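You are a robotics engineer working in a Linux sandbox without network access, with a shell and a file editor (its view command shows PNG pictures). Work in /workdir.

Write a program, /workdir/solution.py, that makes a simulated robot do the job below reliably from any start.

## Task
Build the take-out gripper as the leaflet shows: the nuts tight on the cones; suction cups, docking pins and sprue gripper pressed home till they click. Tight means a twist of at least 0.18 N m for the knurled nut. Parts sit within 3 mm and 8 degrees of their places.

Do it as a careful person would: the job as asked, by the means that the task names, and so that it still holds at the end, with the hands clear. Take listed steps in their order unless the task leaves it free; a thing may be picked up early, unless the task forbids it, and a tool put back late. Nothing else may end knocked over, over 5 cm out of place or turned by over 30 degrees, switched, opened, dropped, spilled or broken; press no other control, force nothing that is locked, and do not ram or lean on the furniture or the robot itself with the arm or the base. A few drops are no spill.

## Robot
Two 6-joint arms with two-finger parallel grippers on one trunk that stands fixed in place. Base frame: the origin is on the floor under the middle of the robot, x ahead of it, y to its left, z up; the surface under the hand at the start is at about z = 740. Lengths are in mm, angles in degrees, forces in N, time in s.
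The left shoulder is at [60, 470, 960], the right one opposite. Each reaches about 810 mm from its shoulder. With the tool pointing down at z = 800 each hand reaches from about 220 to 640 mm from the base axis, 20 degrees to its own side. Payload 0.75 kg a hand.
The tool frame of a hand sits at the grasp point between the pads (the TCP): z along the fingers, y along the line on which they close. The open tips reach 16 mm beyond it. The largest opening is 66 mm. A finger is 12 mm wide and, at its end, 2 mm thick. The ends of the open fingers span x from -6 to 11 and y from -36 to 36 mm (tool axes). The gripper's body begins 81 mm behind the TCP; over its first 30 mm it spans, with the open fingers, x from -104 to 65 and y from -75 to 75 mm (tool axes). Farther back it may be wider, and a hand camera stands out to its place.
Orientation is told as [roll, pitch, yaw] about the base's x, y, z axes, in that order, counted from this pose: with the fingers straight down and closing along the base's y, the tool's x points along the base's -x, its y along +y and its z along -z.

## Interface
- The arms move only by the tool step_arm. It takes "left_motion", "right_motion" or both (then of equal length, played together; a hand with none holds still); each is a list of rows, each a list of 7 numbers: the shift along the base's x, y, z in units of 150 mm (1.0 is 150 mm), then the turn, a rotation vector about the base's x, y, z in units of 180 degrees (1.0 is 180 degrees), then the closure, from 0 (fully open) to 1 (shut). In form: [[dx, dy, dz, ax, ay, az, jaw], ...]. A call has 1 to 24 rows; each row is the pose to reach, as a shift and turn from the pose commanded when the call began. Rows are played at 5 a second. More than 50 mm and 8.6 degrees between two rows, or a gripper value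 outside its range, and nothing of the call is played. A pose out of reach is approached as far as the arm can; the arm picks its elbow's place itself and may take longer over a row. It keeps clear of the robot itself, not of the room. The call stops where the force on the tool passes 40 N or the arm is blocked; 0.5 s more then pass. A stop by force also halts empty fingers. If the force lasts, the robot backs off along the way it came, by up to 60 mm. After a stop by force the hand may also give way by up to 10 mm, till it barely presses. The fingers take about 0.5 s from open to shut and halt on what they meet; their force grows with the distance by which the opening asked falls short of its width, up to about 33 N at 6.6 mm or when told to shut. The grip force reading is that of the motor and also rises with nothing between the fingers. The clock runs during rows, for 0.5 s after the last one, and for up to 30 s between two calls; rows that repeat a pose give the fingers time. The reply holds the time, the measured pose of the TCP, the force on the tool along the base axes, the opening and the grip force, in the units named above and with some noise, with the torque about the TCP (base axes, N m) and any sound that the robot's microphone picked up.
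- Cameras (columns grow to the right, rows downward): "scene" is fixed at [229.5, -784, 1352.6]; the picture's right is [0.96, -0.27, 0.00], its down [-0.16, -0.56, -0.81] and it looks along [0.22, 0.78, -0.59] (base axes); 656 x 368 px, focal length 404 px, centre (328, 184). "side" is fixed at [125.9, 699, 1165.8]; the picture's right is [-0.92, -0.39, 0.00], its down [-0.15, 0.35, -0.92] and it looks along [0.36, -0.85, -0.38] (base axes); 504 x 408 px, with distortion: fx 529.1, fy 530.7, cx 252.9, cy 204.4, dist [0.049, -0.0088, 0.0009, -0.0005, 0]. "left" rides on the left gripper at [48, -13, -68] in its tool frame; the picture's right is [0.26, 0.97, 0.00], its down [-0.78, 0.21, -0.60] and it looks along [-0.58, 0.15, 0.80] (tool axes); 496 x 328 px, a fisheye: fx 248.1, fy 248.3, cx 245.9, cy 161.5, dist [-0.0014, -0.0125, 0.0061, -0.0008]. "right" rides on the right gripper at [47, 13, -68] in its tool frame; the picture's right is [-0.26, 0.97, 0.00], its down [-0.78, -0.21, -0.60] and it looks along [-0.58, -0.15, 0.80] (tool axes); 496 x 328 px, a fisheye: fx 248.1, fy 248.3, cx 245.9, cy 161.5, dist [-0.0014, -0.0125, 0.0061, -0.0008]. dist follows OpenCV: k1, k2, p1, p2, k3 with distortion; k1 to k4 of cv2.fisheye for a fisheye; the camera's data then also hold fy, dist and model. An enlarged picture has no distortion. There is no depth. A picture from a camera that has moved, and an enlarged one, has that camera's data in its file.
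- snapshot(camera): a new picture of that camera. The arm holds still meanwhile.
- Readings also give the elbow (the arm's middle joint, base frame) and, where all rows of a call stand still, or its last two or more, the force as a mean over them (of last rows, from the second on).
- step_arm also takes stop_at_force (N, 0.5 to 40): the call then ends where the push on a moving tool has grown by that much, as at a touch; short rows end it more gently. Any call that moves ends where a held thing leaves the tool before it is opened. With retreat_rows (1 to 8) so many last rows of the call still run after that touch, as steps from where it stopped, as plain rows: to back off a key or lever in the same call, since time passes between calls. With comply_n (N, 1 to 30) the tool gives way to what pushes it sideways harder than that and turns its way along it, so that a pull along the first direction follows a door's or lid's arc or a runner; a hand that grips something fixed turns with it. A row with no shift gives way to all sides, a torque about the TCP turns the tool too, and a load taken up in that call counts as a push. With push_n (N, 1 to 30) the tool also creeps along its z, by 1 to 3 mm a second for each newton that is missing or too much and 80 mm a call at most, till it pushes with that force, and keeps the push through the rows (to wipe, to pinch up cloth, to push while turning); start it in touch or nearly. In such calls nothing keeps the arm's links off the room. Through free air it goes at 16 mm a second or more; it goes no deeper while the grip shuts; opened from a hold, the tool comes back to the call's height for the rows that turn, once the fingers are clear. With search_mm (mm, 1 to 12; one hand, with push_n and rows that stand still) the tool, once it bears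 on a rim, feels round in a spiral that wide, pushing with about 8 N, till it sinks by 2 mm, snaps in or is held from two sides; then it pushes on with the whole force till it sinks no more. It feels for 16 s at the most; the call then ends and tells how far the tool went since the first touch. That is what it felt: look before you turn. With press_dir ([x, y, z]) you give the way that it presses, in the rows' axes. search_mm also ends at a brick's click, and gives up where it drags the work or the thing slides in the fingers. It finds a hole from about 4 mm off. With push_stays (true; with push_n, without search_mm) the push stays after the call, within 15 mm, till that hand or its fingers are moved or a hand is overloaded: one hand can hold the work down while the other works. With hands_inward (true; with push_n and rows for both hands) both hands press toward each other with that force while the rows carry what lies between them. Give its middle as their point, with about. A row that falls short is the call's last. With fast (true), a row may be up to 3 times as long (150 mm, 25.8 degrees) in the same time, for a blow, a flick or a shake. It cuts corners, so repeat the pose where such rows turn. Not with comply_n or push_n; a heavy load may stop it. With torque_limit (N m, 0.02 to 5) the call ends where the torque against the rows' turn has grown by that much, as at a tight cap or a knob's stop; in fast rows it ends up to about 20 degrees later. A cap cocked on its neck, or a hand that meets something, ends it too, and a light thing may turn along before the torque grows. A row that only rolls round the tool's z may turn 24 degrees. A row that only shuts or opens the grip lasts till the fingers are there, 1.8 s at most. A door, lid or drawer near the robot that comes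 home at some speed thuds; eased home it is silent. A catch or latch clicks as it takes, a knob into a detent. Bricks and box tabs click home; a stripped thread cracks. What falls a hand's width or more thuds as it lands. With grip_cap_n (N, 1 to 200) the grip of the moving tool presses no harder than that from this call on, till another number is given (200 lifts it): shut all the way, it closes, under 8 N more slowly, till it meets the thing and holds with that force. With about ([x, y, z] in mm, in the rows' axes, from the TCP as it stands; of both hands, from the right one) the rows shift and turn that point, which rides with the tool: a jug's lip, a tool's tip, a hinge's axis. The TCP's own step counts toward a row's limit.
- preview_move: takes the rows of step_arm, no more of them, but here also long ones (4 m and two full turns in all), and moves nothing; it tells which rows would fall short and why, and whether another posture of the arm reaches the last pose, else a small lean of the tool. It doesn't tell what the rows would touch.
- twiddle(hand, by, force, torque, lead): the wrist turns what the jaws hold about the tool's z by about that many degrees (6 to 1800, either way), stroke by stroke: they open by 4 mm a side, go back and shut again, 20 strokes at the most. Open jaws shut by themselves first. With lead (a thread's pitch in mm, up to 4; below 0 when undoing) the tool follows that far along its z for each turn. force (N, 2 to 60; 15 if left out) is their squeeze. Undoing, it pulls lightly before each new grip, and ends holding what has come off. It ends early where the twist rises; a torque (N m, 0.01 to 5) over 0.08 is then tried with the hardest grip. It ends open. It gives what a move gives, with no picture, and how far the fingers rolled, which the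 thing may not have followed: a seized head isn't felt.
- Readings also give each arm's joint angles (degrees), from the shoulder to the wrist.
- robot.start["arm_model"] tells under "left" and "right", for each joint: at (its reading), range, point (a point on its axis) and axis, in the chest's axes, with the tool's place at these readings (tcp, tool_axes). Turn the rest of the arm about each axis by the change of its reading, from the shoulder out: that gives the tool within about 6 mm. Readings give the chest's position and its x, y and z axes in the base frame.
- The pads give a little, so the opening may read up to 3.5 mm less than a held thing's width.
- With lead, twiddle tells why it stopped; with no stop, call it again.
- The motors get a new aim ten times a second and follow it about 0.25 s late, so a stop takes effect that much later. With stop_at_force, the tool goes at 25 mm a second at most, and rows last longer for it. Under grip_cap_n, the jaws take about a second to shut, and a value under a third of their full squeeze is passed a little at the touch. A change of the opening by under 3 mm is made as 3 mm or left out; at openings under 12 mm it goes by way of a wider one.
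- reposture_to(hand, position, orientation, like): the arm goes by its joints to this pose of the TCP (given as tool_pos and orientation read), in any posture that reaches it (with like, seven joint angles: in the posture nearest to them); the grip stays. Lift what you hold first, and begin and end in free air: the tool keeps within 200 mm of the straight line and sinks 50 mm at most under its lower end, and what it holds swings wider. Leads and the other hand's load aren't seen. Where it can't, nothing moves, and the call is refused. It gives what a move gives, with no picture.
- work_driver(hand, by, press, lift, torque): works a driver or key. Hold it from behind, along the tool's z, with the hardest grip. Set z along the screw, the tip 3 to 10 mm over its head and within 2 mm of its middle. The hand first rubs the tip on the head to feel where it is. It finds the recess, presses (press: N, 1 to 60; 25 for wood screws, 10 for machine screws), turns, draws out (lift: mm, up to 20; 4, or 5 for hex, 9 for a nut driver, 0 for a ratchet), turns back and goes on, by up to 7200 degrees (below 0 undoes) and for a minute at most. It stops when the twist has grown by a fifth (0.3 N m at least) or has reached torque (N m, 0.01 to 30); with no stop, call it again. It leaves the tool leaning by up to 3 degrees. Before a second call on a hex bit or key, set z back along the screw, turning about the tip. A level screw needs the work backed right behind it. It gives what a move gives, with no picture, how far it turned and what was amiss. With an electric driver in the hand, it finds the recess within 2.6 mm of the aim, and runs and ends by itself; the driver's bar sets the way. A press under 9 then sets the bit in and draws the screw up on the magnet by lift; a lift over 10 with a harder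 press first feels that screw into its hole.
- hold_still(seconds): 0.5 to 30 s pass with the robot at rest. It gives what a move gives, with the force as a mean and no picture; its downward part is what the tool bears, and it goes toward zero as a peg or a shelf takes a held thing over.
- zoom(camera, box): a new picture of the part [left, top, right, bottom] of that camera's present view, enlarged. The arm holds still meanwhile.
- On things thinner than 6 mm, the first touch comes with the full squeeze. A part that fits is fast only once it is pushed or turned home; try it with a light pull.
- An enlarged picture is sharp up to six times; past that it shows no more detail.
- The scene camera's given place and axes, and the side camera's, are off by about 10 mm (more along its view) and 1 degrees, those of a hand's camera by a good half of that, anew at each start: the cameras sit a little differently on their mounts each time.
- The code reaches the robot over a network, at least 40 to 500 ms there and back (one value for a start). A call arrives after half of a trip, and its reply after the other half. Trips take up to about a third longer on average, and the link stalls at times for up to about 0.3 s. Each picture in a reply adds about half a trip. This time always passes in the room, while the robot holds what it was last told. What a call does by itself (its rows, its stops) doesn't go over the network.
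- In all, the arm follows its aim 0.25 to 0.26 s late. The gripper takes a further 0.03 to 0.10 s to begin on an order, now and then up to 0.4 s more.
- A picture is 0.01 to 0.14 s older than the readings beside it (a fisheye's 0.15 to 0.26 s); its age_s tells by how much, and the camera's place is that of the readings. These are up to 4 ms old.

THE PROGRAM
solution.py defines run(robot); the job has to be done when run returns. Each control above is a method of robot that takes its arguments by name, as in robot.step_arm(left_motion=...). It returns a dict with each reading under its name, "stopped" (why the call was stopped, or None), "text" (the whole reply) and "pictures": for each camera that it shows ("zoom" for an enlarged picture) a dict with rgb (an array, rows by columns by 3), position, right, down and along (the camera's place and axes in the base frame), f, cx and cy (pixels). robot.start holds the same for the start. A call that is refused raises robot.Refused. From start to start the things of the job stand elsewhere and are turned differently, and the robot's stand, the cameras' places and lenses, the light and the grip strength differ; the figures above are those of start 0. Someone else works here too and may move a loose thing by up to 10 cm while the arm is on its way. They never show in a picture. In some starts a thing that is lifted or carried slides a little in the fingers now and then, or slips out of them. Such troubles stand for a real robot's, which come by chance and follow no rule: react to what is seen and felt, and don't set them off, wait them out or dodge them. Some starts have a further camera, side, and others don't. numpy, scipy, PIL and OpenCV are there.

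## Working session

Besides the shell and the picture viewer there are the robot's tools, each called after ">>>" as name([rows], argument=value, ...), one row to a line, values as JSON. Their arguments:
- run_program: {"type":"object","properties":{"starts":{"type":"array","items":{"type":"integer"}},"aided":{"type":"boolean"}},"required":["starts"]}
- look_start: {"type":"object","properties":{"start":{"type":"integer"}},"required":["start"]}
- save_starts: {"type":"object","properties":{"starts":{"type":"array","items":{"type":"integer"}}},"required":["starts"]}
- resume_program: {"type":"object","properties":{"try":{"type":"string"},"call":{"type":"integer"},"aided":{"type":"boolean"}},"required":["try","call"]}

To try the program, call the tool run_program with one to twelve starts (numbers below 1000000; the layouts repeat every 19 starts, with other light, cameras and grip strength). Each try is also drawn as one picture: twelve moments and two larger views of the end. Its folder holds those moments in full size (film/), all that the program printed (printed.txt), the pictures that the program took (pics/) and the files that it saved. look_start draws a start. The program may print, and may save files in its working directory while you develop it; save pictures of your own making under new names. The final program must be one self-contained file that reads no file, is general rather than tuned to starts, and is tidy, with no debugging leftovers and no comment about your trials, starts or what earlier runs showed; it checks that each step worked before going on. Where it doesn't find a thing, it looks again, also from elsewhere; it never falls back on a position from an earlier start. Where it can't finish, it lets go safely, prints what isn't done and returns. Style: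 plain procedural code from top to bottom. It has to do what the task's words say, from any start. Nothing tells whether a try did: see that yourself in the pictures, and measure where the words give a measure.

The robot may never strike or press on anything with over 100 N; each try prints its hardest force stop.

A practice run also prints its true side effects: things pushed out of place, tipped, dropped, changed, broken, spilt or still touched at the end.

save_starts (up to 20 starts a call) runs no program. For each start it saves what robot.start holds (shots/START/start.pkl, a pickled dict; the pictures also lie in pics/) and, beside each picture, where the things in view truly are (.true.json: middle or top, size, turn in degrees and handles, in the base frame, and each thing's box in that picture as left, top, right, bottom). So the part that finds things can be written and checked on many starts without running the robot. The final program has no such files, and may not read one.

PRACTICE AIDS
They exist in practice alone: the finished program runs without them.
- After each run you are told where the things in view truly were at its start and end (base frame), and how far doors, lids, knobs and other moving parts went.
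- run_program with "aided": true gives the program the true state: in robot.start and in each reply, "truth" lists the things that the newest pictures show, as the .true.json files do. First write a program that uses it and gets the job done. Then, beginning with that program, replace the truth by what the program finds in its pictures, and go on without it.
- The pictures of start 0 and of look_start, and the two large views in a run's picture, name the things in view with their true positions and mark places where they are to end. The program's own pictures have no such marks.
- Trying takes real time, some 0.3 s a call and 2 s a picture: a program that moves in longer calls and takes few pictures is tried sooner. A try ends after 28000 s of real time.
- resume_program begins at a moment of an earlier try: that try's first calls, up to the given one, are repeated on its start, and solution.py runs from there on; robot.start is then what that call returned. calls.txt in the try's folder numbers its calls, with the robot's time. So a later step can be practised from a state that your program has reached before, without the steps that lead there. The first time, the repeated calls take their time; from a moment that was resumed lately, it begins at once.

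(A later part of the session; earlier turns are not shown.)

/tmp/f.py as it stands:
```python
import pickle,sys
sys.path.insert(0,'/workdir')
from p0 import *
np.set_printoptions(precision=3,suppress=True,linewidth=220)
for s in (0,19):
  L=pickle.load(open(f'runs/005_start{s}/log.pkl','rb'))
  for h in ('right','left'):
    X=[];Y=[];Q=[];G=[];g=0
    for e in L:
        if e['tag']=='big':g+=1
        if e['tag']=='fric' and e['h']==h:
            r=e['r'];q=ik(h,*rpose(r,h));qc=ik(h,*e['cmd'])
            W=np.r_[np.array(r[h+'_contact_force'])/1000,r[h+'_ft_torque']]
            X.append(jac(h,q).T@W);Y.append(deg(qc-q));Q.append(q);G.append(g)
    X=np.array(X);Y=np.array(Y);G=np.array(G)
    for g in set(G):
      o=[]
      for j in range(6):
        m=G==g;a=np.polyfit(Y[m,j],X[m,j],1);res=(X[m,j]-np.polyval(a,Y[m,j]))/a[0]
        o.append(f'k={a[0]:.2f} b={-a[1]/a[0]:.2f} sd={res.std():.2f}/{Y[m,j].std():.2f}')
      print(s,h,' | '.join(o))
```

```bash
cd /workdir; cat src/e.py
```

```text
# ---------------------------------------------------------------- looking about

SIGHT = unit(np.array([0.0, -0.25, 1.0]))       # in the camera's axes, a little above the fingers

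# Viewpoints as swing, tilt, flip, distance; and points of the table, for the left arm, as x, y, swing.
CALIBRATION = [(-15, 0, 0, 380), (0, 5, 0, 230), (50, 15, 0, 190), (-50, 25, 0, 190), (0, 35, 0, 170), (45, 30, 1, 200)]
SURVEY = [(290, 110, 0), (570, 110, 20), (570, 350, 0), (320, 350, 0)]


def side(hand):
    return np.sign(SHOULDER[hand][1])


def viewpoint(hand, target, swing, tilt, flip, distance, lowest=0.0):
    """A free tool pose whose camera looks at the target, or None."""
    arm = W.arm[hand]
    R = attitude(bearing(hand, target) - side(hand) * rad(swing), rad(tilt), flip)
    p = target - distance * (R @ arm.mount_R @ SIGHT) - R @ arm.mount_p
    for rise in range(0, 150, 10):
        there = within_reach(hand, p + rise * UP, R)
        if there[2] > lowest and clearance(placed(hand_points(FULL_OPENING), there, R)) > 22:
            return (there, R) if reachable(hand, there, R) else None
    return None


def in_sight(hand, p, R, points):
    """The share of the points that the hand's camera would see from a pose."""
    arm = W.arm[hand]
    eye = p + R @ arm.mount_p
    rays = points[:, None] + (eye - points)[:, None] * np.linspace(0.01, 1, 40)[None, :, None]
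    hidden = np.min([plate_distance(rays), leaflet_distance(rays) + 5, box_distance(rays, DECK_CENTRE, LEVEL, DECK_HALF) + 10], 0)
    return ((hidden.min(1) > 0) & (unit(points - eye) @ (R @ arm.mount_R @ SIGHT) > np.cos(rad(27)))).mean()


def viewpoints(hand, points, distance):
    """Poses from which the points can be seen, the best first."""
    target, rated = points.mean(0), []
    for swing in (0, 30, -30, 60, -60, 90, -90):
        for tilt, flip in ((0, 0), (15, 0), (30, 0), (15, 1), (30, 1), (42, 1)):
            pose = viewpoint(hand, target, swing, tilt, flip, distance)
            if pose:
                ray = pose[0] + pose[1] @ W.arm[hand].mount_p - target
                rated.append((in_sight(hand, *pose, points) + 0.3 * unit(ray)[2] - norm(ray) / 700 - abs(swing) / 2000, pose))
    return [pose for _, pose in sorted(rated, key=lambda entry: -entry[0])]


def look_from(hand, pose):
    travel(hand, *pose, rest=2)
    return look(hand)


def find_plate(hand):
    """Sight the plate from high up, trying other aims till it is found."""
    guess = W.plate[:3].copy()
    for dx, dy in ((0, 0), (-70, 0), (70, 0), (0, 100), (0, -100), (-70, 100), (-70, -100), (70, 100), (70, -100)):
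        pose = viewpoint(hand, guess + (dx, dy, 0), *CALIBRATION[0], lowest=870)
        if pose and sight_plate(look_from(hand, pose), 70 if W.sightings else 180):
            return
    raise Trouble("the base plate was not found")


def calibrate(hand):
    """Fit an arm's error model to views of the plate, then look over its side of the table."""
    use(hand)
    find_plate(hand)
    W.leaflet = np.array([W.plate[0] + 150, W.plate[1], 0.0])
    pictures, sighted = [], 0
    for settings in CALIBRATION[1:] * 2:
        pose = viewpoint(hand, W.plate[:3], *settings, lowest=870)
        if pose and sighted < len(CALIBRATION) - 1:
            view = look_from(hand, pose)
            sighted += bool(sight_plate(view, 60 if sighted < 3 else 0) or sight_plate(view, 60))
            pictures.append((hand, view.picture))
    if sighted < 3:
        raise Trouble(f"the {hand} camera could not make out the base plate")
    for x, y, swing in SURVEY:
        pose = viewpoint(hand, np.array([x, side(hand) * y, TABLE_Z]), swing, 0, 0, 290, lowest=870)
        if pose:
            pictures.append((hand, look_from(hand, pose).picture))
    return pictures


def survey():
    pictures = calibrate("right") + calibrate("left")
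    find_leaflet(make_view(*entry) for entry in pictures)
    for entry in pictures:
        notice(make_view(*entry))
    search(list(SHAPES))


def search(kinds):
    """Look round the plate and then over the table till no part of these kinds is missing."""
    near = [on_plate(np.array([x, y, TABLE_Z - PLATE_Z])) for x, y in
            ((100, 70), (100, -70), (0, 160), (0, -160), (-105, 70), (-105, -70), (130, 200), (130, -200))]
    far = [np.array([x, y, TABLE_Z]) for y in (250, -250, 430, -430) for x in (270, 450, 630)]
    last = [W.last_seen[kind] for kind in kinds if kind in W.last_seen]
    for target in last + [on_plate(0 * UP)] * bool(last) + sorted(near + far, key=lambda p: norm(p - last[0]) if last else 0):
        if all(missing(kind) <= 0 for kind in kinds):
            break
        hand = "left" if target[1] > 0 else "right"
        log('search', hand, target, [(k, missing(k)) for k in kinds])  #D
        use(hand)
        for pose in viewpoints(hand, circle(target + 10 * UP, 20.0, 12)[0], 240)[3 * W.vain_searches:][:1]:
            notice(look_from(hand, pose))
    W.vain_searches = W.vain_searches + 1 if any(missing(kind) > 0 for kind in kinds) else 0


def other_rest(view, part, fit):
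    """A way of resting that explains the picture of a part much better than its fit does, or None."""
    if fit and fit.share > 0.7:
        return None
    middle, floor = middle_point(part), TABLE_Z if floor_of(part) < RACK_FLOOR + 5 else W.plate[2]
    others = [other for other in loose_parts(part.kind) if other is not part]
    for ray in blobs(view, part.kind, floor):
        point = on_ray(view, ray, middle[2])
        if norm(point - middle) < min([45] + [norm(point - middle_point(other)) for other in others]):
            other = part_on_ray(view, part.kind, ray, floor, True)
            if other and other.share > (fit.share + 0.15 if fit else 0.45):
                return other
    return None


def inspect(hand, part, hover):
    """Find a loose part exactly, from where the hand waits over it if it can be seen from there."""
    poses = [hover] if in_sight(hand, *hover, part_points(part.kind, part.foot, part.R)) > 0.85 else []
    for attempt in range(4):
        poses = poses or viewpoints(hand, part_points(part.kind, part.foot, part.R), 140)[attempt // 2:8:4]
        if not poses:
            break
        view = look_from(hand, poses.pop(0))
        notice(view)
        if not any(other is part for other in W.parts):
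            break
        view = open_view(view, part.kind, floor_of(part), part)
        fit = fit_resting(view, part.kind, part.foot, part.R, 6)
        other = other_rest(view, part, fit)
        log('   inspect', part.kind, part.foot, fit and (fit.foot - part.foot, round(fit.share, 2), round(fit.scale, 1), round(fit.like.seen, 2), round(fit.like.inside, 2), round(fit.like.rim, 2)), truth(part))  #D
        if other:
            log('   OTHER REST', middle_point(other), other.R[:, 2], round(other.share, 2))  #D
            part.foot, part.R = other.foot, other.R
        elif fit and fit.scale > (1.2 if attempt == 0 else 0.9) and (fit.share > 0.45 or part.kind == "pin"):
            part.foot, part.R = fit.foot, fit.R
            if part.kind != "sprue" or has_fallen(part):
                return
            angle, mark = jaw_turn(view, part.foot, LEVEL)
            log('   jaws', np.degrees(angle), mark)  #D
            part.R = about_z(angle)
            if mark is not None or attempt >= 2:
                return
    forget(part)
    raise Trouble(f"a {part.kind} was not where it had been seen")


# ---------------------------------------------------------------- handling

HELD_GAP = {"cone": 34.2, "nut": 25.9, "cup": 22.0, "sprue": 20.6, "pin": 15.0}
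FEELERS = [(0, 0), (0, 0)] + [2.0 * about_z(angle)[:2, 0] for angle in rad([0, 180, 90, 270])]


def grips_it(hand, kind):
    return abs(W.arm[hand].gap - HELD_GAP[kind]) < (6.5 if kind == "cup" else 3.0)


def hover_pose(plan):
    """Where the hand waits, with its fingertips clear of the part's top."""
    return lifted(plan.hand, plan.p, plan.R, max(top_of(plan.part) + 40 - plan.p[2], 25))


def close_in(hand, p, R, point, start=8.0):
    """Bring a point of the tool down to where a pose has it, the last stretch slowly; tells whether it got there."""
    glide(hand, p + start * UP, R, step=6)
    if norm((tool_point(hand, point) - p - R @ point)[:2]) > 3:
        glide(hand, p + (start + 5) * UP, R)
        glide(hand, p + start * UP, R, step=2)
    return creep(hand, point, p + R @ point)


def come_down(hand, p, R, start):
    """Go straight down to a pose from a height over it; a pose that turns out to be blocked is remembered."""
    W.balks.append((p, R))
    over = p + start * UP if reachable(hand, p + start * UP, R, UTMOST_REACH) else lifted(hand, p, R, start)[0]
    glide(hand, over, R)
    settle(hand, over, R, 1.5, 2)
    arrived = close_in(hand, p, R, FINGERTIP, 12.0)
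    say('down', hand, p)  #D
    if not arrived:
        relax(hand)
        if true_pose(hand)[0][2] > p[2] + 3:
            raise Trouble(f"the {hand} fingers met something on their way down")
    W.balks.pop()


def see_in_hand(view, doubt):
    """Measure how the held part sits between the fingers; doubt is by how many mm it is likely to have slid."""
    arm = W.arm[view.hand]
    kind, (p, R) = arm.held.kind, true_pose(view.hand, view.q)
    grip, soft = seated(kind, arm.grip.foot, arm.grip.R), kind == "cup"
    pinch = np.interp(arm.gap, (21.3, 25.3), (0.85, 1.0)) if soft else 1.0
    mark = find_dot(view, arm.held.foot + MARK_HEIGHT[kind] * arm.held.R[:, 2]) if soft else None

    def rate(slid, drop=0, tilt=0, roll=0):
        swing = turn(rad([roll, tilt, 0]))
        foot, axes = p + R @ (PADS + swing @ (grip.foot - PADS)) - drop * UP, R @ swing @ grip.R
        give = (4.0 if soft else 1.5 if mark is None else 6.0) * slid
        spread = [slid, 0.8, slid, rad(give if soft else 0.5), rad(give), rad(give if soft else 0.5)]
        fit = fit_part(view, kind, foot, axes, R, spread, 2.5 * slid, pinch, mark)
        return (fit.edges.good.sum() / max(len(fit.edges.good), 30) if fit else 0.0), fit

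    def merit(entry):
        """An outline tells little of a tilt, so a great change of tilt needs more evidence."""
        return entry[0] - min(0.45 * norm(np.cross(entry[1].R[:, 2], R @ grip.R[:, 2])), 0.2) if entry[1] else 0.0

    score, fit = rate(doubt)
    log('   inhand', kind, arm.grip.foot, fit and (R.T @ (fit.foot - p) - arm.grip.foot, np.degrees(turn_vector(R.T @ fit.R @ arm.grip.R.T)), round(score, 2), fit.edges.good.sum()), mark)  #D
    if score < 0.8:
        others = [rate(3.0, drop) for drop in range(-18, int(BULK[kind][1] / 2) + 1, 6)]
        others += [rate(3.0, drop, tilt) for drop in (0, -6) for tilt in (-45, -30, -15, 15, 30, 45)]
        others += [rate(2.0, 0, tilt, roll) for tilt in (-15, 0, 15) for roll in (-14, 14) if soft]
        other = max(others, key=merit)
        if other[0] > 0.6 and merit(other) > score + 0.08:
            score, fit = other
            log('   INHAND other', R.T @ (fit.foot - p) - arm.grip.foot, np.degrees(turn_vector(R.T @ fit.R @ arm.grip.R.T)), round(score, 2), truth(arm.held))  #D
    W.dbg = score  #D
    if score < 0.5:
        return False
    grip = SimpleNamespace(kind=kind, foot=R.T @ (fit.foot - p), R=R.T @ fit.R)
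    if kind == "sprue":
        end_on = unit(view.p - fit.foot - MARK_HEIGHT[kind] * fit.R[:, 2]) @ fit.R[:, 2] > np.cos(rad(35))
        angle, mark = jaw_turn(view, fit.foot, fit.R, 5.0 if end_on else 2.5)
        log('   jaws', np.degrees(angle), mark, end_on, truth(arm.held))  #D
        if mark is not None:
            fit = end_on and rate(1.5)[1] or fit
            grip = SimpleNamespace(kind=kind, foot=R.T @ (fit.foot - p), R=R.T @ fit.R @ about_z(angle))
    arm.grip, arm.held.foot, arm.held.R = grip, fit.foot, R @ grip.R
    return True


def take(plan):
    hand, part, arm = plan.hand, plan.part, W.arm[plan.hand]
    hover = hover_pose(plan)
    change_opening(hand, OPENING[part.kind])
    travel(hand, *hover)
    come_down(hand, plan.p, plan.R, hover[0][2] - plan.p[2] - 16)
    set_opening(hand, 0)
    say('shut', hand, plan.p)  #D
    if not grips_it(hand, part.kind):
        W.balks.append((plan.p, plan.R))
        set_opening(hand, OPENING[part.kind])
        raise Trouble(f"the fingers did not shut on the {part.kind}")
    p, R = true_pose(hand)
    arm.held, arm.at_place, arm.failures = part, None, int(not plan.place.final)
    arm.grip = seated(part.kind, R.T @ (part.foot - p), R.T @ part.R)
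    glide(hand, p + 20 * UP, R, step=7)
    rise(hand, 25)
    see_in_hand(look(hand), 1.5)


def slide(plan):
    """Set a corner of the shut fingers on a part's hook point and draw the part over the table."""
    hand, part = plan.hand, plan.part
    change_opening(hand, 0)
    travel(hand, *hover_pose(plan))
    bore = plan.p + plan.R @ plan.corner
    close_in(hand, plan.p + 7 * UP, plan.R, plan.corner, 6.0)
    steer(hand, plan.corner, bore + 3 * UP, 1.0)
    say('over bore', hand, plan.p)  #D
    creep(hand, plan.corner, bore, force=2.5)
    say('in bore', hand, plan.p)  #D
    shot(part.foot)  #D
    drive(hand, [joints_for(hand, plan.p, plan.R)], rest=1, free=False, push=3.0)
    say('pressing', hand, plan.p)  #D
    glide(hand, plan.p + plan.shift, plan.R, step=5, free=False, push=3.0)
    say('slid', hand, plan.p + plan.shift)  #D
    p, R = true_pose(hand)
    part.foot = part.foot + (p + R @ plan.corner - bore) * (1, 1, 0)
    shot(part.foot)  #D
    glide(hand, *lifted(hand, p, R, 8), step=3, free=False)
    rise(hand, 25)


def foot_height(hand):
    return W.arm[hand].held.foot[2] - W.plate[2]


def press_home(hand, point, floor, hardest):
    """Push straight down, harder and harder, till there is a click or a point of the tool has sunk to a floor point."""
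    before = tool_point(hand, point)
    for _ in range(0, hardest, 4):
        here = tool_point(hand, point)
        if W.clicked or here[2] < floor[2]:
            break
        nudge(hand, point, np.r_[0.5 * (floor - here)[:2], min(here[2] - before[2], 0.0)], push=4.0)
        before = here
        say(f'push {_ + 4} {tool_point(hand, point)[2] - W.plate[2]:.1f} {(floor - tool_point(hand, point))[:2]}', hand)  #D
    relax(hand)


def lead_in(hand, place, mouth):
    """Lower the held part onto its stud or into its hole, stirring it lightly on the rim; tells whether it has entered."""
    kind, foot = place.kind, W.arm[hand].grip.foot
    depth = min(ENTRY[kind] - place.point[2] + 1, 8 if kind in ("cone", "nut") else 14)
    W.clicked = False
    steer(hand, foot, mouth, 0.7)
    log('   aimed', tool_point(hand, foot) - mouth)  #D
    creep(hand, foot, mouth - 4 * UP, stride=2.0, force=1.5)
    for radius in (1.5, 2.5, 3.5, 4.5, 0):
        log(f'   entering {foot_height(hand):.1f} err', tool_point(hand, foot) - mouth, W.reply[hand + '_contact_force'], radius)  #D
        if foot_height(hand) < ENTRY[kind] - 3.2:
            creep(hand, foot, np.r_[(mouth + tool_point(hand, foot))[:2] / 2, mouth[2] - depth], stride=3.0)
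            log(f'   sunk {foot_height(hand):.1f} err', tool_point(hand, foot) - mouth, W.reply[hand + '_contact_force'])  #D
            return W.clicked or foot_height(hand) < ENTRY[kind] - 4.5
        if radius:
            stir(hand, foot, mouth, radius, 1.0)
    return False


def lead_home(hand, place, pose_at):
    """Take a part that has entered all the way down; tells whether it can be let go there."""
    kind, foot = place.kind, W.arm[hand].grip.foot
    if kind in ("cone", "nut"):
        end = THREAD_START if kind == "nut" else HOME[kind]
        glide(hand, *pose_at(end + 8), step=5, free=False)
        glide(hand, *pose_at(end - 1), step=3, free=False, rest=1)
        if foot_height(hand) > end + 1.5:
            nudge(hand, foot, 0 * UP, push=5.0)
        relax(hand)
        say(f'lowered {foot_height(hand):.1f}', hand, pose_at(end)[0])  #D
        return foot_height(hand) < end + 4
    p, R = pose_at(HOME[kind] - 3)
    press_home(hand, foot, p + R @ foot, 20 * place.final)
    return W.clicked or not place.final or (kind != "sprue" and foot_height(hand) < HOME[kind] + 5)


def press_on_top(part):
    """Push a part that sits in its place home with the shut fingertips."""
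    hand, R = part.left_by
    top = place_pose(part.place)[0] + BULK[part.kind][1] * UP
    edge = FINGERTIP - (5.5 * np.clip(R[2, 0] / 0.2, -1, 1), 0, 0)
    p, W.clicked = top - R @ edge, False
    use(hand)
    change_opening(hand, 0)
    travel(hand, *lifted(hand, p, R, 30))
    close_in(hand, p + 12 * UP, R, edge, 5.0)
    steer(hand, edge, top + 5 * UP, 1.0)
    creep(hand, edge, top - 10 * UP)
    press_home(hand, edge, top - 12 * UP, 24)
    rise(hand, 30)
    part.setbacks += 1
    height = height_in_place(confirm(hand, part), part)
    part.tight = W.clicked or (part.setbacks > 2 and height is not None and height < HOME[part.kind] + 1)
    if not part.tight:
        raise Trouble(f"a {part.kind} would not click home")


def let_go(hand, place):
    arm = W.arm[hand]
    part, arm.held = arm.held, None
    foot, part.R = place_pose(place)
    part.foot = np.r_[part.foot[:2], TABLE_Z + foot_over_floor(part.kind, part.R)] if place.on_table else foot
    part.foot[2] += (THREAD_START - HOME["nut"]) * (place.final and part.kind == "nut")
    p, R = true_pose(hand)
    if place.final:
        part.place, part.left_by, part.setbacks = place, (hand, R), 0
        part.tight = part.kind == "cone" or (part.kind != "nut" and W.clicked)
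    set_opening(hand, OPENING[part.kind])
    glide(hand, p + 12 * UP, R, step=6)
    rise(hand, max(top_of(part), 0 if place.on_table else W.plate[2] + STUD_HEIGHT) + 20 - p[2])
    if place.final:
        confirm(hand, part)


def confirm(hand, part):
    """Make sure that a part is where it was left; gives the view that shows it."""
    view = look(hand)
    height_in_place(view, part)  #D
    for attempt in range(3):
        if attempt:
            poses = viewpoints(hand, part_points(part.kind, part.foot, part.R), 160)[4 * attempt - 4:]
            view = look_from(hand, poses[0]) if poses else view
        like = likeness(view, part.kind, part.foot, part.R)
        log('   confirm', round(like.seen, 2), round(like.inside, 2))  #D
        if like.seen > 0.3 and like.inside > 0.42:
            return view
    forget(part)
    raise Trouble(f"a {part.kind} did not stay in its place")


def set_down(hand, place, pose_at):
    """Leave the held part on the table."""
    foot = W.arm[hand].grip.foot
    close_in(hand, *pose_at(place.point[2] + 3), foot)
    creep(hand, foot, np.r_[tool_point(hand, foot)[:2], place_pose(place)[0][2] - 2], stride=1.5, force=2.5)
    say('set down', hand, pose_at(place.point[2])[0])  #D
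    relax(hand)
    let_go(hand, place)


def rate_placing(hand, place, least):
    """For each spin of the held part, how well it can be left at a place."""
    scores = with_room(rate_putting(hand, W.arm[hand].grip, place), least)
    if place.keyed:
        scores[np.arange(len(SPINS)) % (len(SPINS) // 2) > 0] = NEVER
    return scores


def put(hand, place):
    """Carry the held part to a place and leave it there."""
    arm = W.arm[hand]
    entry = place.point[2] + 12 if place.on_table else ENTRY[place.kind]
    spin, offset, feelers, doubts = None, np.zeros(3), list(FEELERS), 0

    def pose_at(height):
        foot, R = place_pose(place)
        return tool_pose(arm.grip, foot + offset + (height - place.point[2]) * UP, R @ SPINS[spin])

    def choose_spin():
        scores = rate_placing(hand, place, SCRAPING)
        if scores.max() == NEVER:
            raise Trouble(f"the {place.kind} can't be brought to its place as it is held")
        return spin if spin is not None and scores[spin] > scores.max() - 3 else scores.argmax()

    for attempt in range(len(FEELERS) + 4):
        spin = choose_spin()
        hover = lifted(hand, *pose_at(entry), 24)
        if DROP(hand, hover): raise Trouble('dropped')  #D
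        view = look_from(hand, hover)
        if not (arm.gap > 6 if place.on_table else grips_it(hand, place.kind)):
            raise Trouble(f"the {place.kind} is no longer held as it was")
        seen = None if place.on_table else sight_plate(view)
        sure = see_in_hand(view, 1.0 if attempt == 0 else 2.0)
        if spin != choose_spin() or norm(lifted(hand, *pose_at(entry), 24)[0] - hover[0]) > 10:
            continue
        if place.on_table:
            return set_down(hand, place, pose_at)
        doubts += not sure
        if not sure and doubts == 1:
            continue
        if not sure and place.kind not in ("cone", "nut"):
            arm.failures += 2
            raise Trouble(f"the {place.kind} can't be made out in the fingers")
        offset = np.r_[feelers.pop(0), 0.0]
        offset += 0.7 * seeming_shift(view, seen, place.point + (entry - place.point[2]) * UP) if seen else 0
        close_in(hand, *pose_at(entry + 4), arm.grip.foot)
        p, R = pose_at(entry)
        arm.at_place = place
        if lead_in(hand, place, p + R @ arm.grip.foot) and lead_home(hand, place, pose_at):
            return let_go(hand, place)
        arm.at_place = None
        shot(arm.held.foot)  #D
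        relax(hand)
        glide(hand, *pose_at(entry + 8), step=4, free=False)
        if not feelers:
            break
    raise Trouble(f"the {place.kind} would not go into its place")


def seeming_shift(view, seen, point):
    """How far from where the model has it a point of the plate appeared in a picture."""
    return view.p + view.R @ seen.R.T @ (point - seen.p) - on_plate(point)


def height_in_place(view, part):
    """The height of a mounted part's foot over the plate, or None where it can't be made out."""
    fit = fit_part(view, part.kind, part.foot, part.R, LEVEL, [0.5, 0.5, 4.0, FIXED, FIXED, FIXED], 5)
    like = fit and likeness(view, part.kind, fit.foot, fit.R)
    log('   in place', part.kind, fit and (fit.foot - on_plate(part.place.point), round(fit.edges.good.mean(), 2), fit.edges.good.sum(), round(like.inside, 2)), truth(part))  #D
    if fit is None or fit.edges.good.sum() < 12 or fit.edges.good.mean() < 0.3 or like.inside < 0.42:
        return None
    return fit.foot[2] - W.plate[2]


def tighten(nut):
    """Run a nut down its stud, stroke by stroke, till it sits on its cone and the fingers slip round it."""
    hand, grip, first, sweep = plan_strokes(place_pose(nut.place)[0])
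    upright = abs(grip.R[0, 2]) < 0.01
    log('tighten', hand, np.degrees([np.arcsin(grip.R[0, 2]), first, sweep]))  #D

    def pose_at(spin, rise=0.0):
        return tool_pose(grip, nut.foot + rise * UP, about_z(spin))

    def swing(end, sink=0.0, **options):
        axes = true_pose(hand)[1] @ grip.R
        start = first - sweep / 2 + wrap(np.arctan2(axes[1, 0], axes[0, 0]) - first + sweep / 2)
        count = int(abs(end - start) / rad(21 if options.get("fast") else 7.3)) + 1
        way = zip(np.linspace(start, end, count + 1)[1:], np.linspace(0, -sink, count + 1)[1:])
        drive(hand, [joints_for(hand, *pose_at(*step)) for step in way], **options)

    def stroke(start, angle, **options):
        """Grip, turn and let go; gives the torque that was read at the end, or None if the turn was stopped."""
        swing(start, fast=upright)
        settle(hand, *pose_at(start), 1.3, 3)
        set_opening(hand, 0)
        if not grips_it(hand, "nut"):
            raise Trouble("the fingers did not shut on the nut")
        sink = min(THREAD_PITCH * angle / (2 * np.pi), nut.foot[2] - W.plate[2] - HOME["nut"])
        try:
            swing(start - angle, sink, free=False, push=2.0, **options)
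            torque = W.reply[hand + "_ft_torque"][2]
            nut.foot[2] -= sink
        except Trouble:
            torque = None
        say('stroke %d' % np.degrees(angle), hand, pose_at(start - angle)[0]); log('      grip', W.reply[hand + '_grip_force'], np.degrees(W.arm[hand].q[5]))  #D
        set_opening(hand, OPENING["nut"] + 4)
        return torque

    use(hand)
    change_opening(hand, OPENING["nut"] + 4)
    nut.foot[:2] = place_pose(nut.place)[0][:2]
    stud_top = W.plate[2] + STUD_HEIGHT
    sight_plate(look_from(hand, lifted(hand, *pose_at(first), stud_top + 18 - nut.foot[2])))
    come_down(hand, *pose_at(first), stud_top + 6 - nut.foot[2])
    idle, turned, seated_stalls = [], 0.0, 0
    while turned < rad(4000):
        for _ in range(int(np.ceil(rad(235) / sweep))):
            torque = stroke(first, sweep, torque_limit=0.14, fast=upright)
            turned += sweep
            if torque is None or (idle and torque > np.median(idle) + 0.14):
                torque = None
                break
            idle.append(torque)
        height = height_in_place(look(hand), nut)
        if height is not None:
            nut.foot[2] = W.plate[2] + max(height, HOME["nut"])
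        if torque is None:
            torques = [stroke(first - min(phase, sweep - LAST_STROKE), LAST_STROKE, rest=1) for phase in rad([0, 12, 24])]
            twists = [torque - np.median(idle or [0.08]) for torque in torques if torque is not None]
            log('   twists', np.round(twists, 2).tolist(), np.median(idle or [0.08]))  #D
            height = height_in_place(look(hand), nut)
            seated_stalls += height is None or height < HOME["nut"] + 2
            if seated_stalls >= (1 if max(twists, default=0) > TIGHT_TWIST + 0.04 else 3):
                nut.foot[2], nut.tight = W.plate[2] + HOME["nut"], True
                return rise(hand, stud_top + 18 - nut.foot[2])
    raise Trouble("a nut would not run down its stud")
```

```bash
cd /workdir; cat src/f.py src/c.py src/dev.py
```

```text
# ---------------------------------------------------------------- the job

STEPS = {"cone": "cone(s) to set on the studs", "nut": "nut(s) to tighten", "sprue": "sprue gripper to press home",
         "cup": "suction cup(s) to press home", "pin": "docking pin(s) to press home"}


def advance(kind):
    """Make one move toward having the parts of a kind mounted."""
    if missing(kind) > 0 and not (W.vain_searches and loose_parts(kind)):
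        search([kind])
    if not loose_parts(kind):
        raise Trouble(f"no loose {kind} was found")
    plan, (part, place) = plan_move(pair_up(kind))
    part.setbacks += 1
    for _ in range(3):
        log('plan', kind, part.foot, part.R[:, 2], place.point, plan.hand, 'score %.1f' % plan.score, 'shift', plan.shift, 'z', plan.R[:, 2], plan.shift is None and (plan.place.point, plan.place.R[:, 2]))  #D
        hand, hover = plan.hand, hover_pose(plan)
        use(hand)
        change_opening(hand, OPENING[kind])
        inspect(hand, part, hover)
        plan = plan_move([(part, place)])[0]
        if plan.hand == hand and norm(hover_pose(plan)[0] - hover[0]) < 40:
            break
    use(plan.hand)
    if plan.shift is not None:
        slide(plan)
    else:
        take(plan)
        put(plan.hand, plan.place)
    part.setbacks = max(part.setbacks - 1, 0)


def put_away(hand):
    """Find a place for a part that is still in the hand: the more often it has failed, the plainer the place."""
    arm, part = W.arm[hand], W.arm[hand].held
    arm.failures += 1 if grips_it(hand, part.kind) else 3
    places = open_places(part.kind) * (arm.failures < 2) + standing_places(part) * (arm.failures < 3)
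    places += table_places(part)[:40] + table_places(part, REST_TILTS[part.kind])[:120]
    for place in places:
        if rate_placing(hand, place, TIGHT).max() > NEVER:
            return put(hand, place)
    raise Trouble(f"no place was found for the {part.kind} in the hand")


def recover():
    """After trouble: draw back, and find a place for what is in a hand or write it off."""
    for hand in HANDS:
        arm = W.arm[hand]
        if arm.held:
            set_opening(hand, 0)
            place, arm.at_place = arm.at_place, None
            if place and (arm.gap < 6 or foot_height(hand) < ENTRY[place.kind] - 4.5):
                let_go(hand, place)
            elif arm.gap < 6:
                log('LOST', arm.held.kind, arm.held.foot, arm.gap)  #D
                forget(arm.held)
                arm.held = None
        elif arm.gap > FULL_OPENING * (1 - arm.jaw) + 3:
            set_opening(hand, arm.gap + 10)
        if true_pose(hand)[0][2] < 900:
            rise(hand, 40)
        if arm.held:
            put_away(hand)


def persist(work, done, patience):
    """Repeat a piece of work till it is done, putting up with so many setbacks."""
    setback, before = False, None
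    for _ in range(50):
        try:
            if setback:
                recover()
            setback = False
            if done():
                return
            before = W.reply
            work()
        except Trouble as trouble:
            log('TROUBLE', trouble)  #D
            patience, setback = patience - (5 if W.reply is before else 1), True
            if patience < 0 or W.vain_searches >= 4:
                raise
    raise Trouble("the work made no headway")


def slack_parts(kind):
    return [part for part in W.parts if part.kind == kind and part.place and not part.tight]


def work_on(kind):
    if not slack_parts(kind):
        advance(kind)
    elif kind == "nut":
        tighten(slack_parts(kind)[0])
    else:
        press_on_top(slack_parts(kind)[0])


def undone(kind):
    return len(open_places(kind)) + len(slack_parts(kind))


def withdraw(hand):
    """Leave whatever the hand holds on the table, and go clear of the work."""
    W.arm[hand].failures = 3
    try:
        persist(lambda: put_away(hand) if W.arm[hand].held else park(hand), lambda: parked(hand) and not W.arm[hand].held, 3)
    except Trouble as trouble:
        print(f"The {hand} hand could not be withdrawn: {trouble}.")


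def run(robot):
    robot = Spy(robot)  #D
    begin(robot)
    keep_cams(robot)  #D
    try:
        if 'BLOB' in globals(): restore(robot, BLOB); W.balks = []  #D
        else:  #D
          for hand in HANDS: take_over(hand)  #D
        for hand in HANDS:  #F
            take_over(hand)  #F
        persist(survey, lambda: W.parts, 2)
        checkpoint('survey')  #D
        for kind in STEPS:
            if ONLY and kind not in ONLY: continue  #D
            W.vain_searches = 0
            persist(lambda: work_on(kind), lambda: not undone(kind), 12)
            checkpoint(kind)  #D
    except Trouble as trouble:
        print(f"Stopped: {trouble}.")
    except Exception: log(format_exc()); print('CRASH', format_exc()[-300:])  #D
    dump()  #D
    W.vain_searches = 0
    for hand in sorted(HANDS, key=lambda hand: not W.arm[hand].held):
        withdraw(hand)
    left = [f"{undone(kind)} {name}" for kind, name in STEPS.items() if undone(kind)]
    print("Not done: " + ", ".join(left) + "." if left else "The take-out gripper is built.")
# ---------------------------------------------------------------- room for the hand

# Radius and height of the cylinder that encloses each kind of part.
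BULK = {"cone": (17.9, 22.0), "nut": (13.3, 14.0), "cup": (14.3, 26.0), "sprue": (11.0, 81.0), "pin": (8.0, 83.0)}
RACK_OFFSET, RACK_HALF = np.array([-135.0, -155.0, -41.0]), np.array([21.0, 101.0, 9.0])
LEAFLET_HALF_WIDTH, LEAFLET_DEPTH, LEAFLET_HEIGHT, LEAFLET_LEAN, LEAFLET_LIP = 210.0, 193.0, 265.0, rad(27), 7.0
DECK_CENTRE, DECK_HALF = np.array([-30.0, 0.0, 670.0]), np.array([212.0, 620.0, 205.0])
PARKING = {"left": np.array([300.0, 500.0, 960.0]), "right": np.array([300.0, -500.0, 960.0])}
FINGERTIP = np.array([2.6, 0.0, 16.0])


def box_points(low, high, pitch):
    axes = [np.linspace(a, b, int((b - a) / pitch) + 2) for a, b in zip(low, high)]
    points = np.stack(np.meshgrid(*axes), -1).reshape(-1, 3)
    return points[((points == low) | (points == high)).any(1)]


def finger_points():
    """Points on one finger, with y counted outward from its pad."""
    points = []
    for s in (0, 3, 7, 12, 17, 23, 30, 37, 45, 53, 61, 69, 78, 88):
        half = 5.5 + 0.326 * min(s, 69)
        for y in (0.08 * s, min(2 + 0.44 * s, 27)):
            points += [FINGERTIP + (x, y, -s) for x in np.linspace(-half, half, int(half / 4.5) + 2)]
    return np.array(points)


FINGER = finger_points()
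FINGER_ENDS = 2 * int((FINGER[:, 2] > FINGERTIP[2] - 20).sum())
HAND_BODY = np.vstack([box_points((-20, -77, -112), (20, 77, -81), 16),
                       box_points((-40, -35, -200), (40, 35, -112), 25),
                       [(x, y, z) for y in (-22, -11, 0, 11, 22) for x, z in
                        ((61, -71), (71, -81), (49, -78), (35, -83), (65, -110), (-102, -94), (-83, -104),
                         (-64, -112), (-111, -117), (-45, -112), (-100, -140))]])


def hand_points(opening):
    """Points on the hand, those on the ends of the fingers first."""
    finger = FINGER + [0, opening / 2, 0]
    return np.vstack([np.stack([finger, finger * [1, -1, 1]], 1).reshape(-1, 3), HAND_BODY])


def part_points(kind, foot, R):
    radius, height = BULK[kind]
    return np.vstack([circle(foot + z * R[:, 2], radius, 10, R)[0] for z in (0, height / 2, height)])


def top_of(part):
    return part_points(part.kind, part.foot, part.R)[:, 2].max()


def box_distance(points, centre, R, half):
    local = np.tensordot(R.T, points - centre, (1, -1))
    d = [np.abs(x) - size for x, size in zip(local, half)]
    return np.sqrt(sum(np.maximum(x, 0) ** 2 for x in d)) + np.minimum(np.max(d, 0), 0)


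def plate_distance(points):
    return box_distance(points, on_plate(np.array([0, 0, -25.0])), about_z(W.plate[3]), np.r_[PLATE_HALF, 25.0])


def leaflet_distance(points):
    x, y, z = np.moveaxis((points - [*W.leaflet[:2], TABLE_Z]) @ about_z(W.leaflet[2]), -1, 0)
    in_front = z * np.sin(LEAFLET_LEAN) - x * np.cos(LEAFLET_LEAN)
    return np.max([in_front, np.abs(y) - LEAFLET_HALF_WIDTH, x - LEAFLET_DEPTH, z - LEAFLET_HEIGHT], 0) - 3


def posts(skip=()):
    """Upright cylinders on the table and the plate: x, y, radius, top."""
    found = [(*on_plate(stud)[:2], 5.0, W.plate[2] + STUD_HEIGHT) for stud in STUDS]
    found += [(*shoulder[:2], 95.0, 1020.0) for shoulder in SHOULDER.values()]
    for part in W.parts:
        if not any(part is other for other in skip):
            radius, height = BULK[part.kind]
            if has_fallen(part):
                found += [(x, y, radius, z + radius) for x, y, z in part.foot + np.linspace(0, height, 7)[:, None] * part.R[:, 2]]
            else:
                found.append((*part.foot[:2], radius, part.foot[2] + height))
    return np.array(found)


def clearance(points, skip=(), ends=0):
    """The least distance from each set of points to anything; the first few may come close to what is below."""
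    table = points[..., 2] - TABLE_Z
    plate = plate_distance(points)
    table[..., :ends] += 30
    plate[..., :ends] += 30 * (points[..., :ends, 2].min(-1, keepdims=True, initial=1e4) > W.plate[2] - 4)
    d = np.min([table, plate, box_distance(points, on_plate(RACK_OFFSET), about_z(W.plate[3]), RACK_HALF),
                box_distance(points, DECK_CENTRE, LEVEL, DECK_HALF), leaflet_distance(points)], 0).min(-1)
    low, high = points.reshape(-1, 3).min(0), points.reshape(-1, 3).max(0)
    for x, y, radius, top in posts(skip):
        if low[2] - 30 < top and (np.abs((low + high)[:2] / 2 - (x, y)) < (high - low)[:2] / 2 + radius + 30).all():
            side, above = np.hypot(points[..., 0] - x, points[..., 1] - y) - radius, points[..., 2] - top
            gap = np.hypot(np.maximum(side, 0), np.maximum(above, 0)) + np.minimum(np.maximum(side, above), 0)
            d = np.minimum(d, gap.min(-1))
    return d


def placed(points, p, R):
    """Points of the tool in the base frame, for a pose or a stack of poses."""
    return p[..., None, :] + points @ np.swapaxes(R, -1, -2)


def moving_points(hand):
    """The hand as it is now, with what it holds."""
    arm = W.arm[hand]
    points = hand_points(arm.gap)
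    if arm.held:
        points = np.vstack([points, part_points(arm.held.kind, arm.grip.foot, arm.grip.R)])
    return points


def within_reach(hand, p, R, margin=2.0):
    """The position drawn toward the shoulder as far as the arm needs."""
    w = p - HAND_LENGTH * R[:, 2] - SHOULDER[hand] - W.arm[hand].model[14:17]
    room = np.sqrt(max((REACH - margin) ** 2 - w[2] ** 2, 1.0))
    return p - np.r_[unit(w[:2]), 0] * max(0.0, np.hypot(w[0], w[1]) - room)


def travel(hand, p, R, rest=1):
    """Go from one free pose to another, over whatever stands between, and slowly where there is little room."""
    arm = W.arm[hand]
    points, (p0, R0), best = moving_points(hand), true_pose(hand), None
    for height in (0, 860, 900, 940, 990, 1050):
        stops = [joints_for(hand, within_reach(hand, np.r_[a[:2], height], axes), axes)
                 for a, axes in ((p0, R0), (p, R)) if a[2] < height - 5]
        stops = [arm.q] + [np.clip(q, JOINT_LOW, JOINT_HIGH) for q in stops] + [joints_for(hand, p, R)]
        path = np.vstack([arm.q] + [np.linspace(a, b, int(np.abs(b - a).max() / rad(2.5)) + 2)[1:]
                                    for a, b in zip(stops, stops[1:])])
        shapes = placed(points, *map(np.array, zip(*(true_pose(hand, q) for q in path))))
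        gone = np.r_[0, np.cumsum(np.linalg.norm(np.diff(shapes[:, ::7], axis=0), axis=2).max(1))]
        room, from_ends = clearance(shapes, [arm.held]), np.array([gone, gone[-1] - gone])
        spare = (room - np.minimum((room[[0, -1], None] - 2 + 0.15 * from_ends).min(0), 25.0)).min()
        if best is None or spare > best[0]:
            best = spare, path, gone, np.minimum(room - 3, 10 + 0.4 * from_ends.min(0))
        if spare >= 0:
            break
    spare, path, gone, pace = best
    if spare < -1: log('   TRAVEL spare', spare, room[[0, -1]])  #D
    pace = np.clip(pace, 7, 22 if arm.held else 44)
    rows = np.r_[0, np.cumsum(np.diff(gone) / np.minimum(pace[1:], pace[:-1]))]
    times = np.linspace(0, rows[-1], int(rows[-1]) + 2)[1:]
    drive(hand, np.column_stack([np.interp(times, rows, joint) for joint in path.T]), rest=rest)


def lifted(hand, p, R, height):
    return within_reach(hand, p + height * UP, R), R


def rise(hand, height):
    p, R = true_pose(hand)
    glide(hand, *lifted(hand, p, R, height), step=10, rest=2)


def change_opening(hand, opening):
    """Open or shut the empty fingers, higher up if they would meet something."""
    arm = W.arm[hand]
    if abs(arm.gap - opening) < 2:
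        return order_opening(hand, opening)
    fingers = np.array([hand_points(gap)[:2 * len(FINGER)] for gap in np.linspace(arm.gap, opening, 5)])
    for _ in range(3):
        room = clearance(placed(fingers, *true_pose(hand)))
        if room.min() < min(room[0], 10) - 1:
            rise(hand, 25)
    set_opening(hand, opening)


def parked(hand):
    return norm(true_pose(hand)[0] - PARKING[hand]) < 40


def park(hand):
    if not parked(hand):
        travel(hand, PARKING[hand], attitude(bearing(hand, PARKING[hand]), rad(10)), rest=0)


def use(hand):
    """Get the other arm out of the way."""
    park(HANDS[1 - HANDS.index(hand)])

# ---- development only
import pickle, time, sys
from traceback import format_exc
np.set_printoptions(precision=1, suppress=True, linewidth=250)
LOG = []
LOGFILE = []
class Spy:
    def __init__(s, robot):
        s.robot, s.start, s.Refused, s.n, s.truth = robot, robot.start, robot.Refused, 0, robot.start.get('truth')
        s.txt = open('texts.txt', 'w'); LOGFILE.append(open('log.txt', 'w'))
    def __getattr__(s, name):
        def call(**kw):
            r = getattr(s.robot, name)(**kw); s.n += 1
            if r.get('truth') is not None: s.truth = r['truth']
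            if name == 'zoom' and kw['camera'] in HANDS:
                pic = dict(r['pictures']['zoom']); pic['rgb'] = cv2.imencode('.jpg', pic['rgb'], [1, 95])[1]
                LOG.append(dict(n=s.n, hand=kw['camera'], picture=pic, truth=r.get('truth'), state=pickle.dumps({k: v for k, v in state().items() if k != 'sightings'})))
            short = {k: (v if 'motion' not in k else (len(v), np.round(v[-1], 3).tolist())) for k, v in kw.items()}
            lines = [l for l in r['text'].split('\n') if not l.startswith(('left_', 'right_', 'chest', 'time_s', 'left joints', 'right joints'))]
            s.txt.write(f"{s.n} t={r.get('time_s')} {name} {short} stopped={r.get('stopped')} gap={r.get('left_finger_gap')},{r.get('right_finger_gap')} | {' / '.join(lines)[:400]}\n"); s.txt.flush()
            heard = [l for l in lines if l.startswith('heard') or 'out of reach' in l]
            if heard or r.get('stopped'): log('   !!', heard, r.get('stopped'))
            return r
        return call
def log(*a):
    if LOGFILE: print(f"{W.robot.n:4d} {W.reply.get('time_s', 0):6.0f}", ' '.join(str(x) for x in a).replace('np.float64', '').replace('np.int64', '').replace('array', '').replace('np.float32', ''), file=LOGFILE[0], flush=True)
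def state(): return {k: v for k, v in vars(W).items() if k not in ('robot', 'reply')}
def checkpoint(name):
    pickle.dump((W.robot.n, state()), open(f'cp_{name}.pkl', 'wb')); log('CHECKPOINT', name)
def restore(robot, blob):
    import base64, zlib
    n, st = pickle.loads(zlib.decompress(base64.b64decode(blob))); vars(W).update(st); W.robot = robot; robot.n = n; W.reply = robot.start
DRIVES = []
def dump(): pickle.dump(LOG, open('log.pkl', 'wb')); pickle.dump(DRIVES, open('drives.pkl', 'wb'))
def say(tag, hand, goal=None):
    p, R = true_pose(hand)
    log('  ', tag, 'err', None if goal is None else p - goal, 'F', np.array(W.reply[hand + '_contact_force']), 'Tz', W.reply[hand + '_ft_torque'][2], 'gap', W.arm[hand].gap)
def truth(part):
    T = [t for t in (W.robot.truth or []) if part.kind in t['name']]
    if not T: return ''
    t = min(T, key=lambda t: norm(np.array(t['centre'][:2]) - middle_point(part)[:2])); return 'TRUE', t['centre'], t['yaw'], t['tilt']
def shot(X, half=60):
    cam = 'side' if 'side' in W.cams else 'scene'; p = W.cams[cam]
    d = np.array(X) + 15 * UP - p['position']; z = d @ p['along']
    u, v = p['cx'] + p['f'] * d @ p['right'] / z, p['cy'] + p['f'] * d @ p['down'] / z; w = half * p['f'] / z
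    H, Wd = p['shape']
    if SHOTS and 0 < u < Wd and 0 < v < H: W.robot.zoom(camera=cam, box=[float(x) for x in (max(0, u - w), max(0, v - w), min(Wd, u + w), min(H, v + w))]); log('   shot', cam)
SHOTS = True
def keep_cams(robot):
    W.cams = {k: dict({a: b for a, b in p.items() if a != 'rgb'}, shape=p['rgb'].shape[:2]) for k, p in robot.start['pictures'].items()}
def drawfit(view, edges, k=1, im=None):
    if im is None: im = cv2.resize(view.rgb[..., ::-1].astype(np.uint8), None, fx=k, fy=k, interpolation=cv2.INTER_CUBIC)
    for uv, i in zip(edges.uv, edges.good): cv2.circle(im, tuple(((uv + .5) * k - .5).round().astype(int)), 1, (0, 255, 0) if i else (255, 0, 255), -1)
    return im
DROPS = {}
def DROP(hand, hover):
    kind = W.arm[hand].held.kind
    if DROPS.get(kind, 0) <= 0 or getattr(W.arm[hand].held, 'dropped', 0) or abs(W.arm[hand].grip.R[2, 2]) < 0.75: return False
    if not hasattr(W, 'drops'): W.drops = dict(DROPS)
    if W.drops[kind] <= 0: return False
    W.drops[kind] -= 1
    rng = np.random.default_rng(int(W.reply['time_s']))
    p, R = true_pose(hand); u = rng.uniform(0.0, 0.6); goal = p + (hover[0] - p) * u; goal[2] = max(p[2], hover[0][2])
    goal = within_reach(hand, goal, R)
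    for t in (25, -25, 15, -15, 0):
        R2 = R @ about_y(rad(t)); g2 = within_reach(hand, goal + 10 * UP, R2)
        if reachable(hand, g2, R2) and clearance(placed(moving_points(hand), g2, R2), [W.arm[hand].held]) > 10:
            R = R2; travel(hand, g2, R); break
    log('DROP', kind, W.arm[hand].held.foot)
    order_opening(hand, 50); glide(hand, true_pose(hand)[0] + 30 * np.r_[unit((hover[0] - p)[:2]), 0.2], R, step=8, rest=3)
    forget(W.arm[hand].held); W.arm[hand].held = None
    return True
ONLY = ()
```

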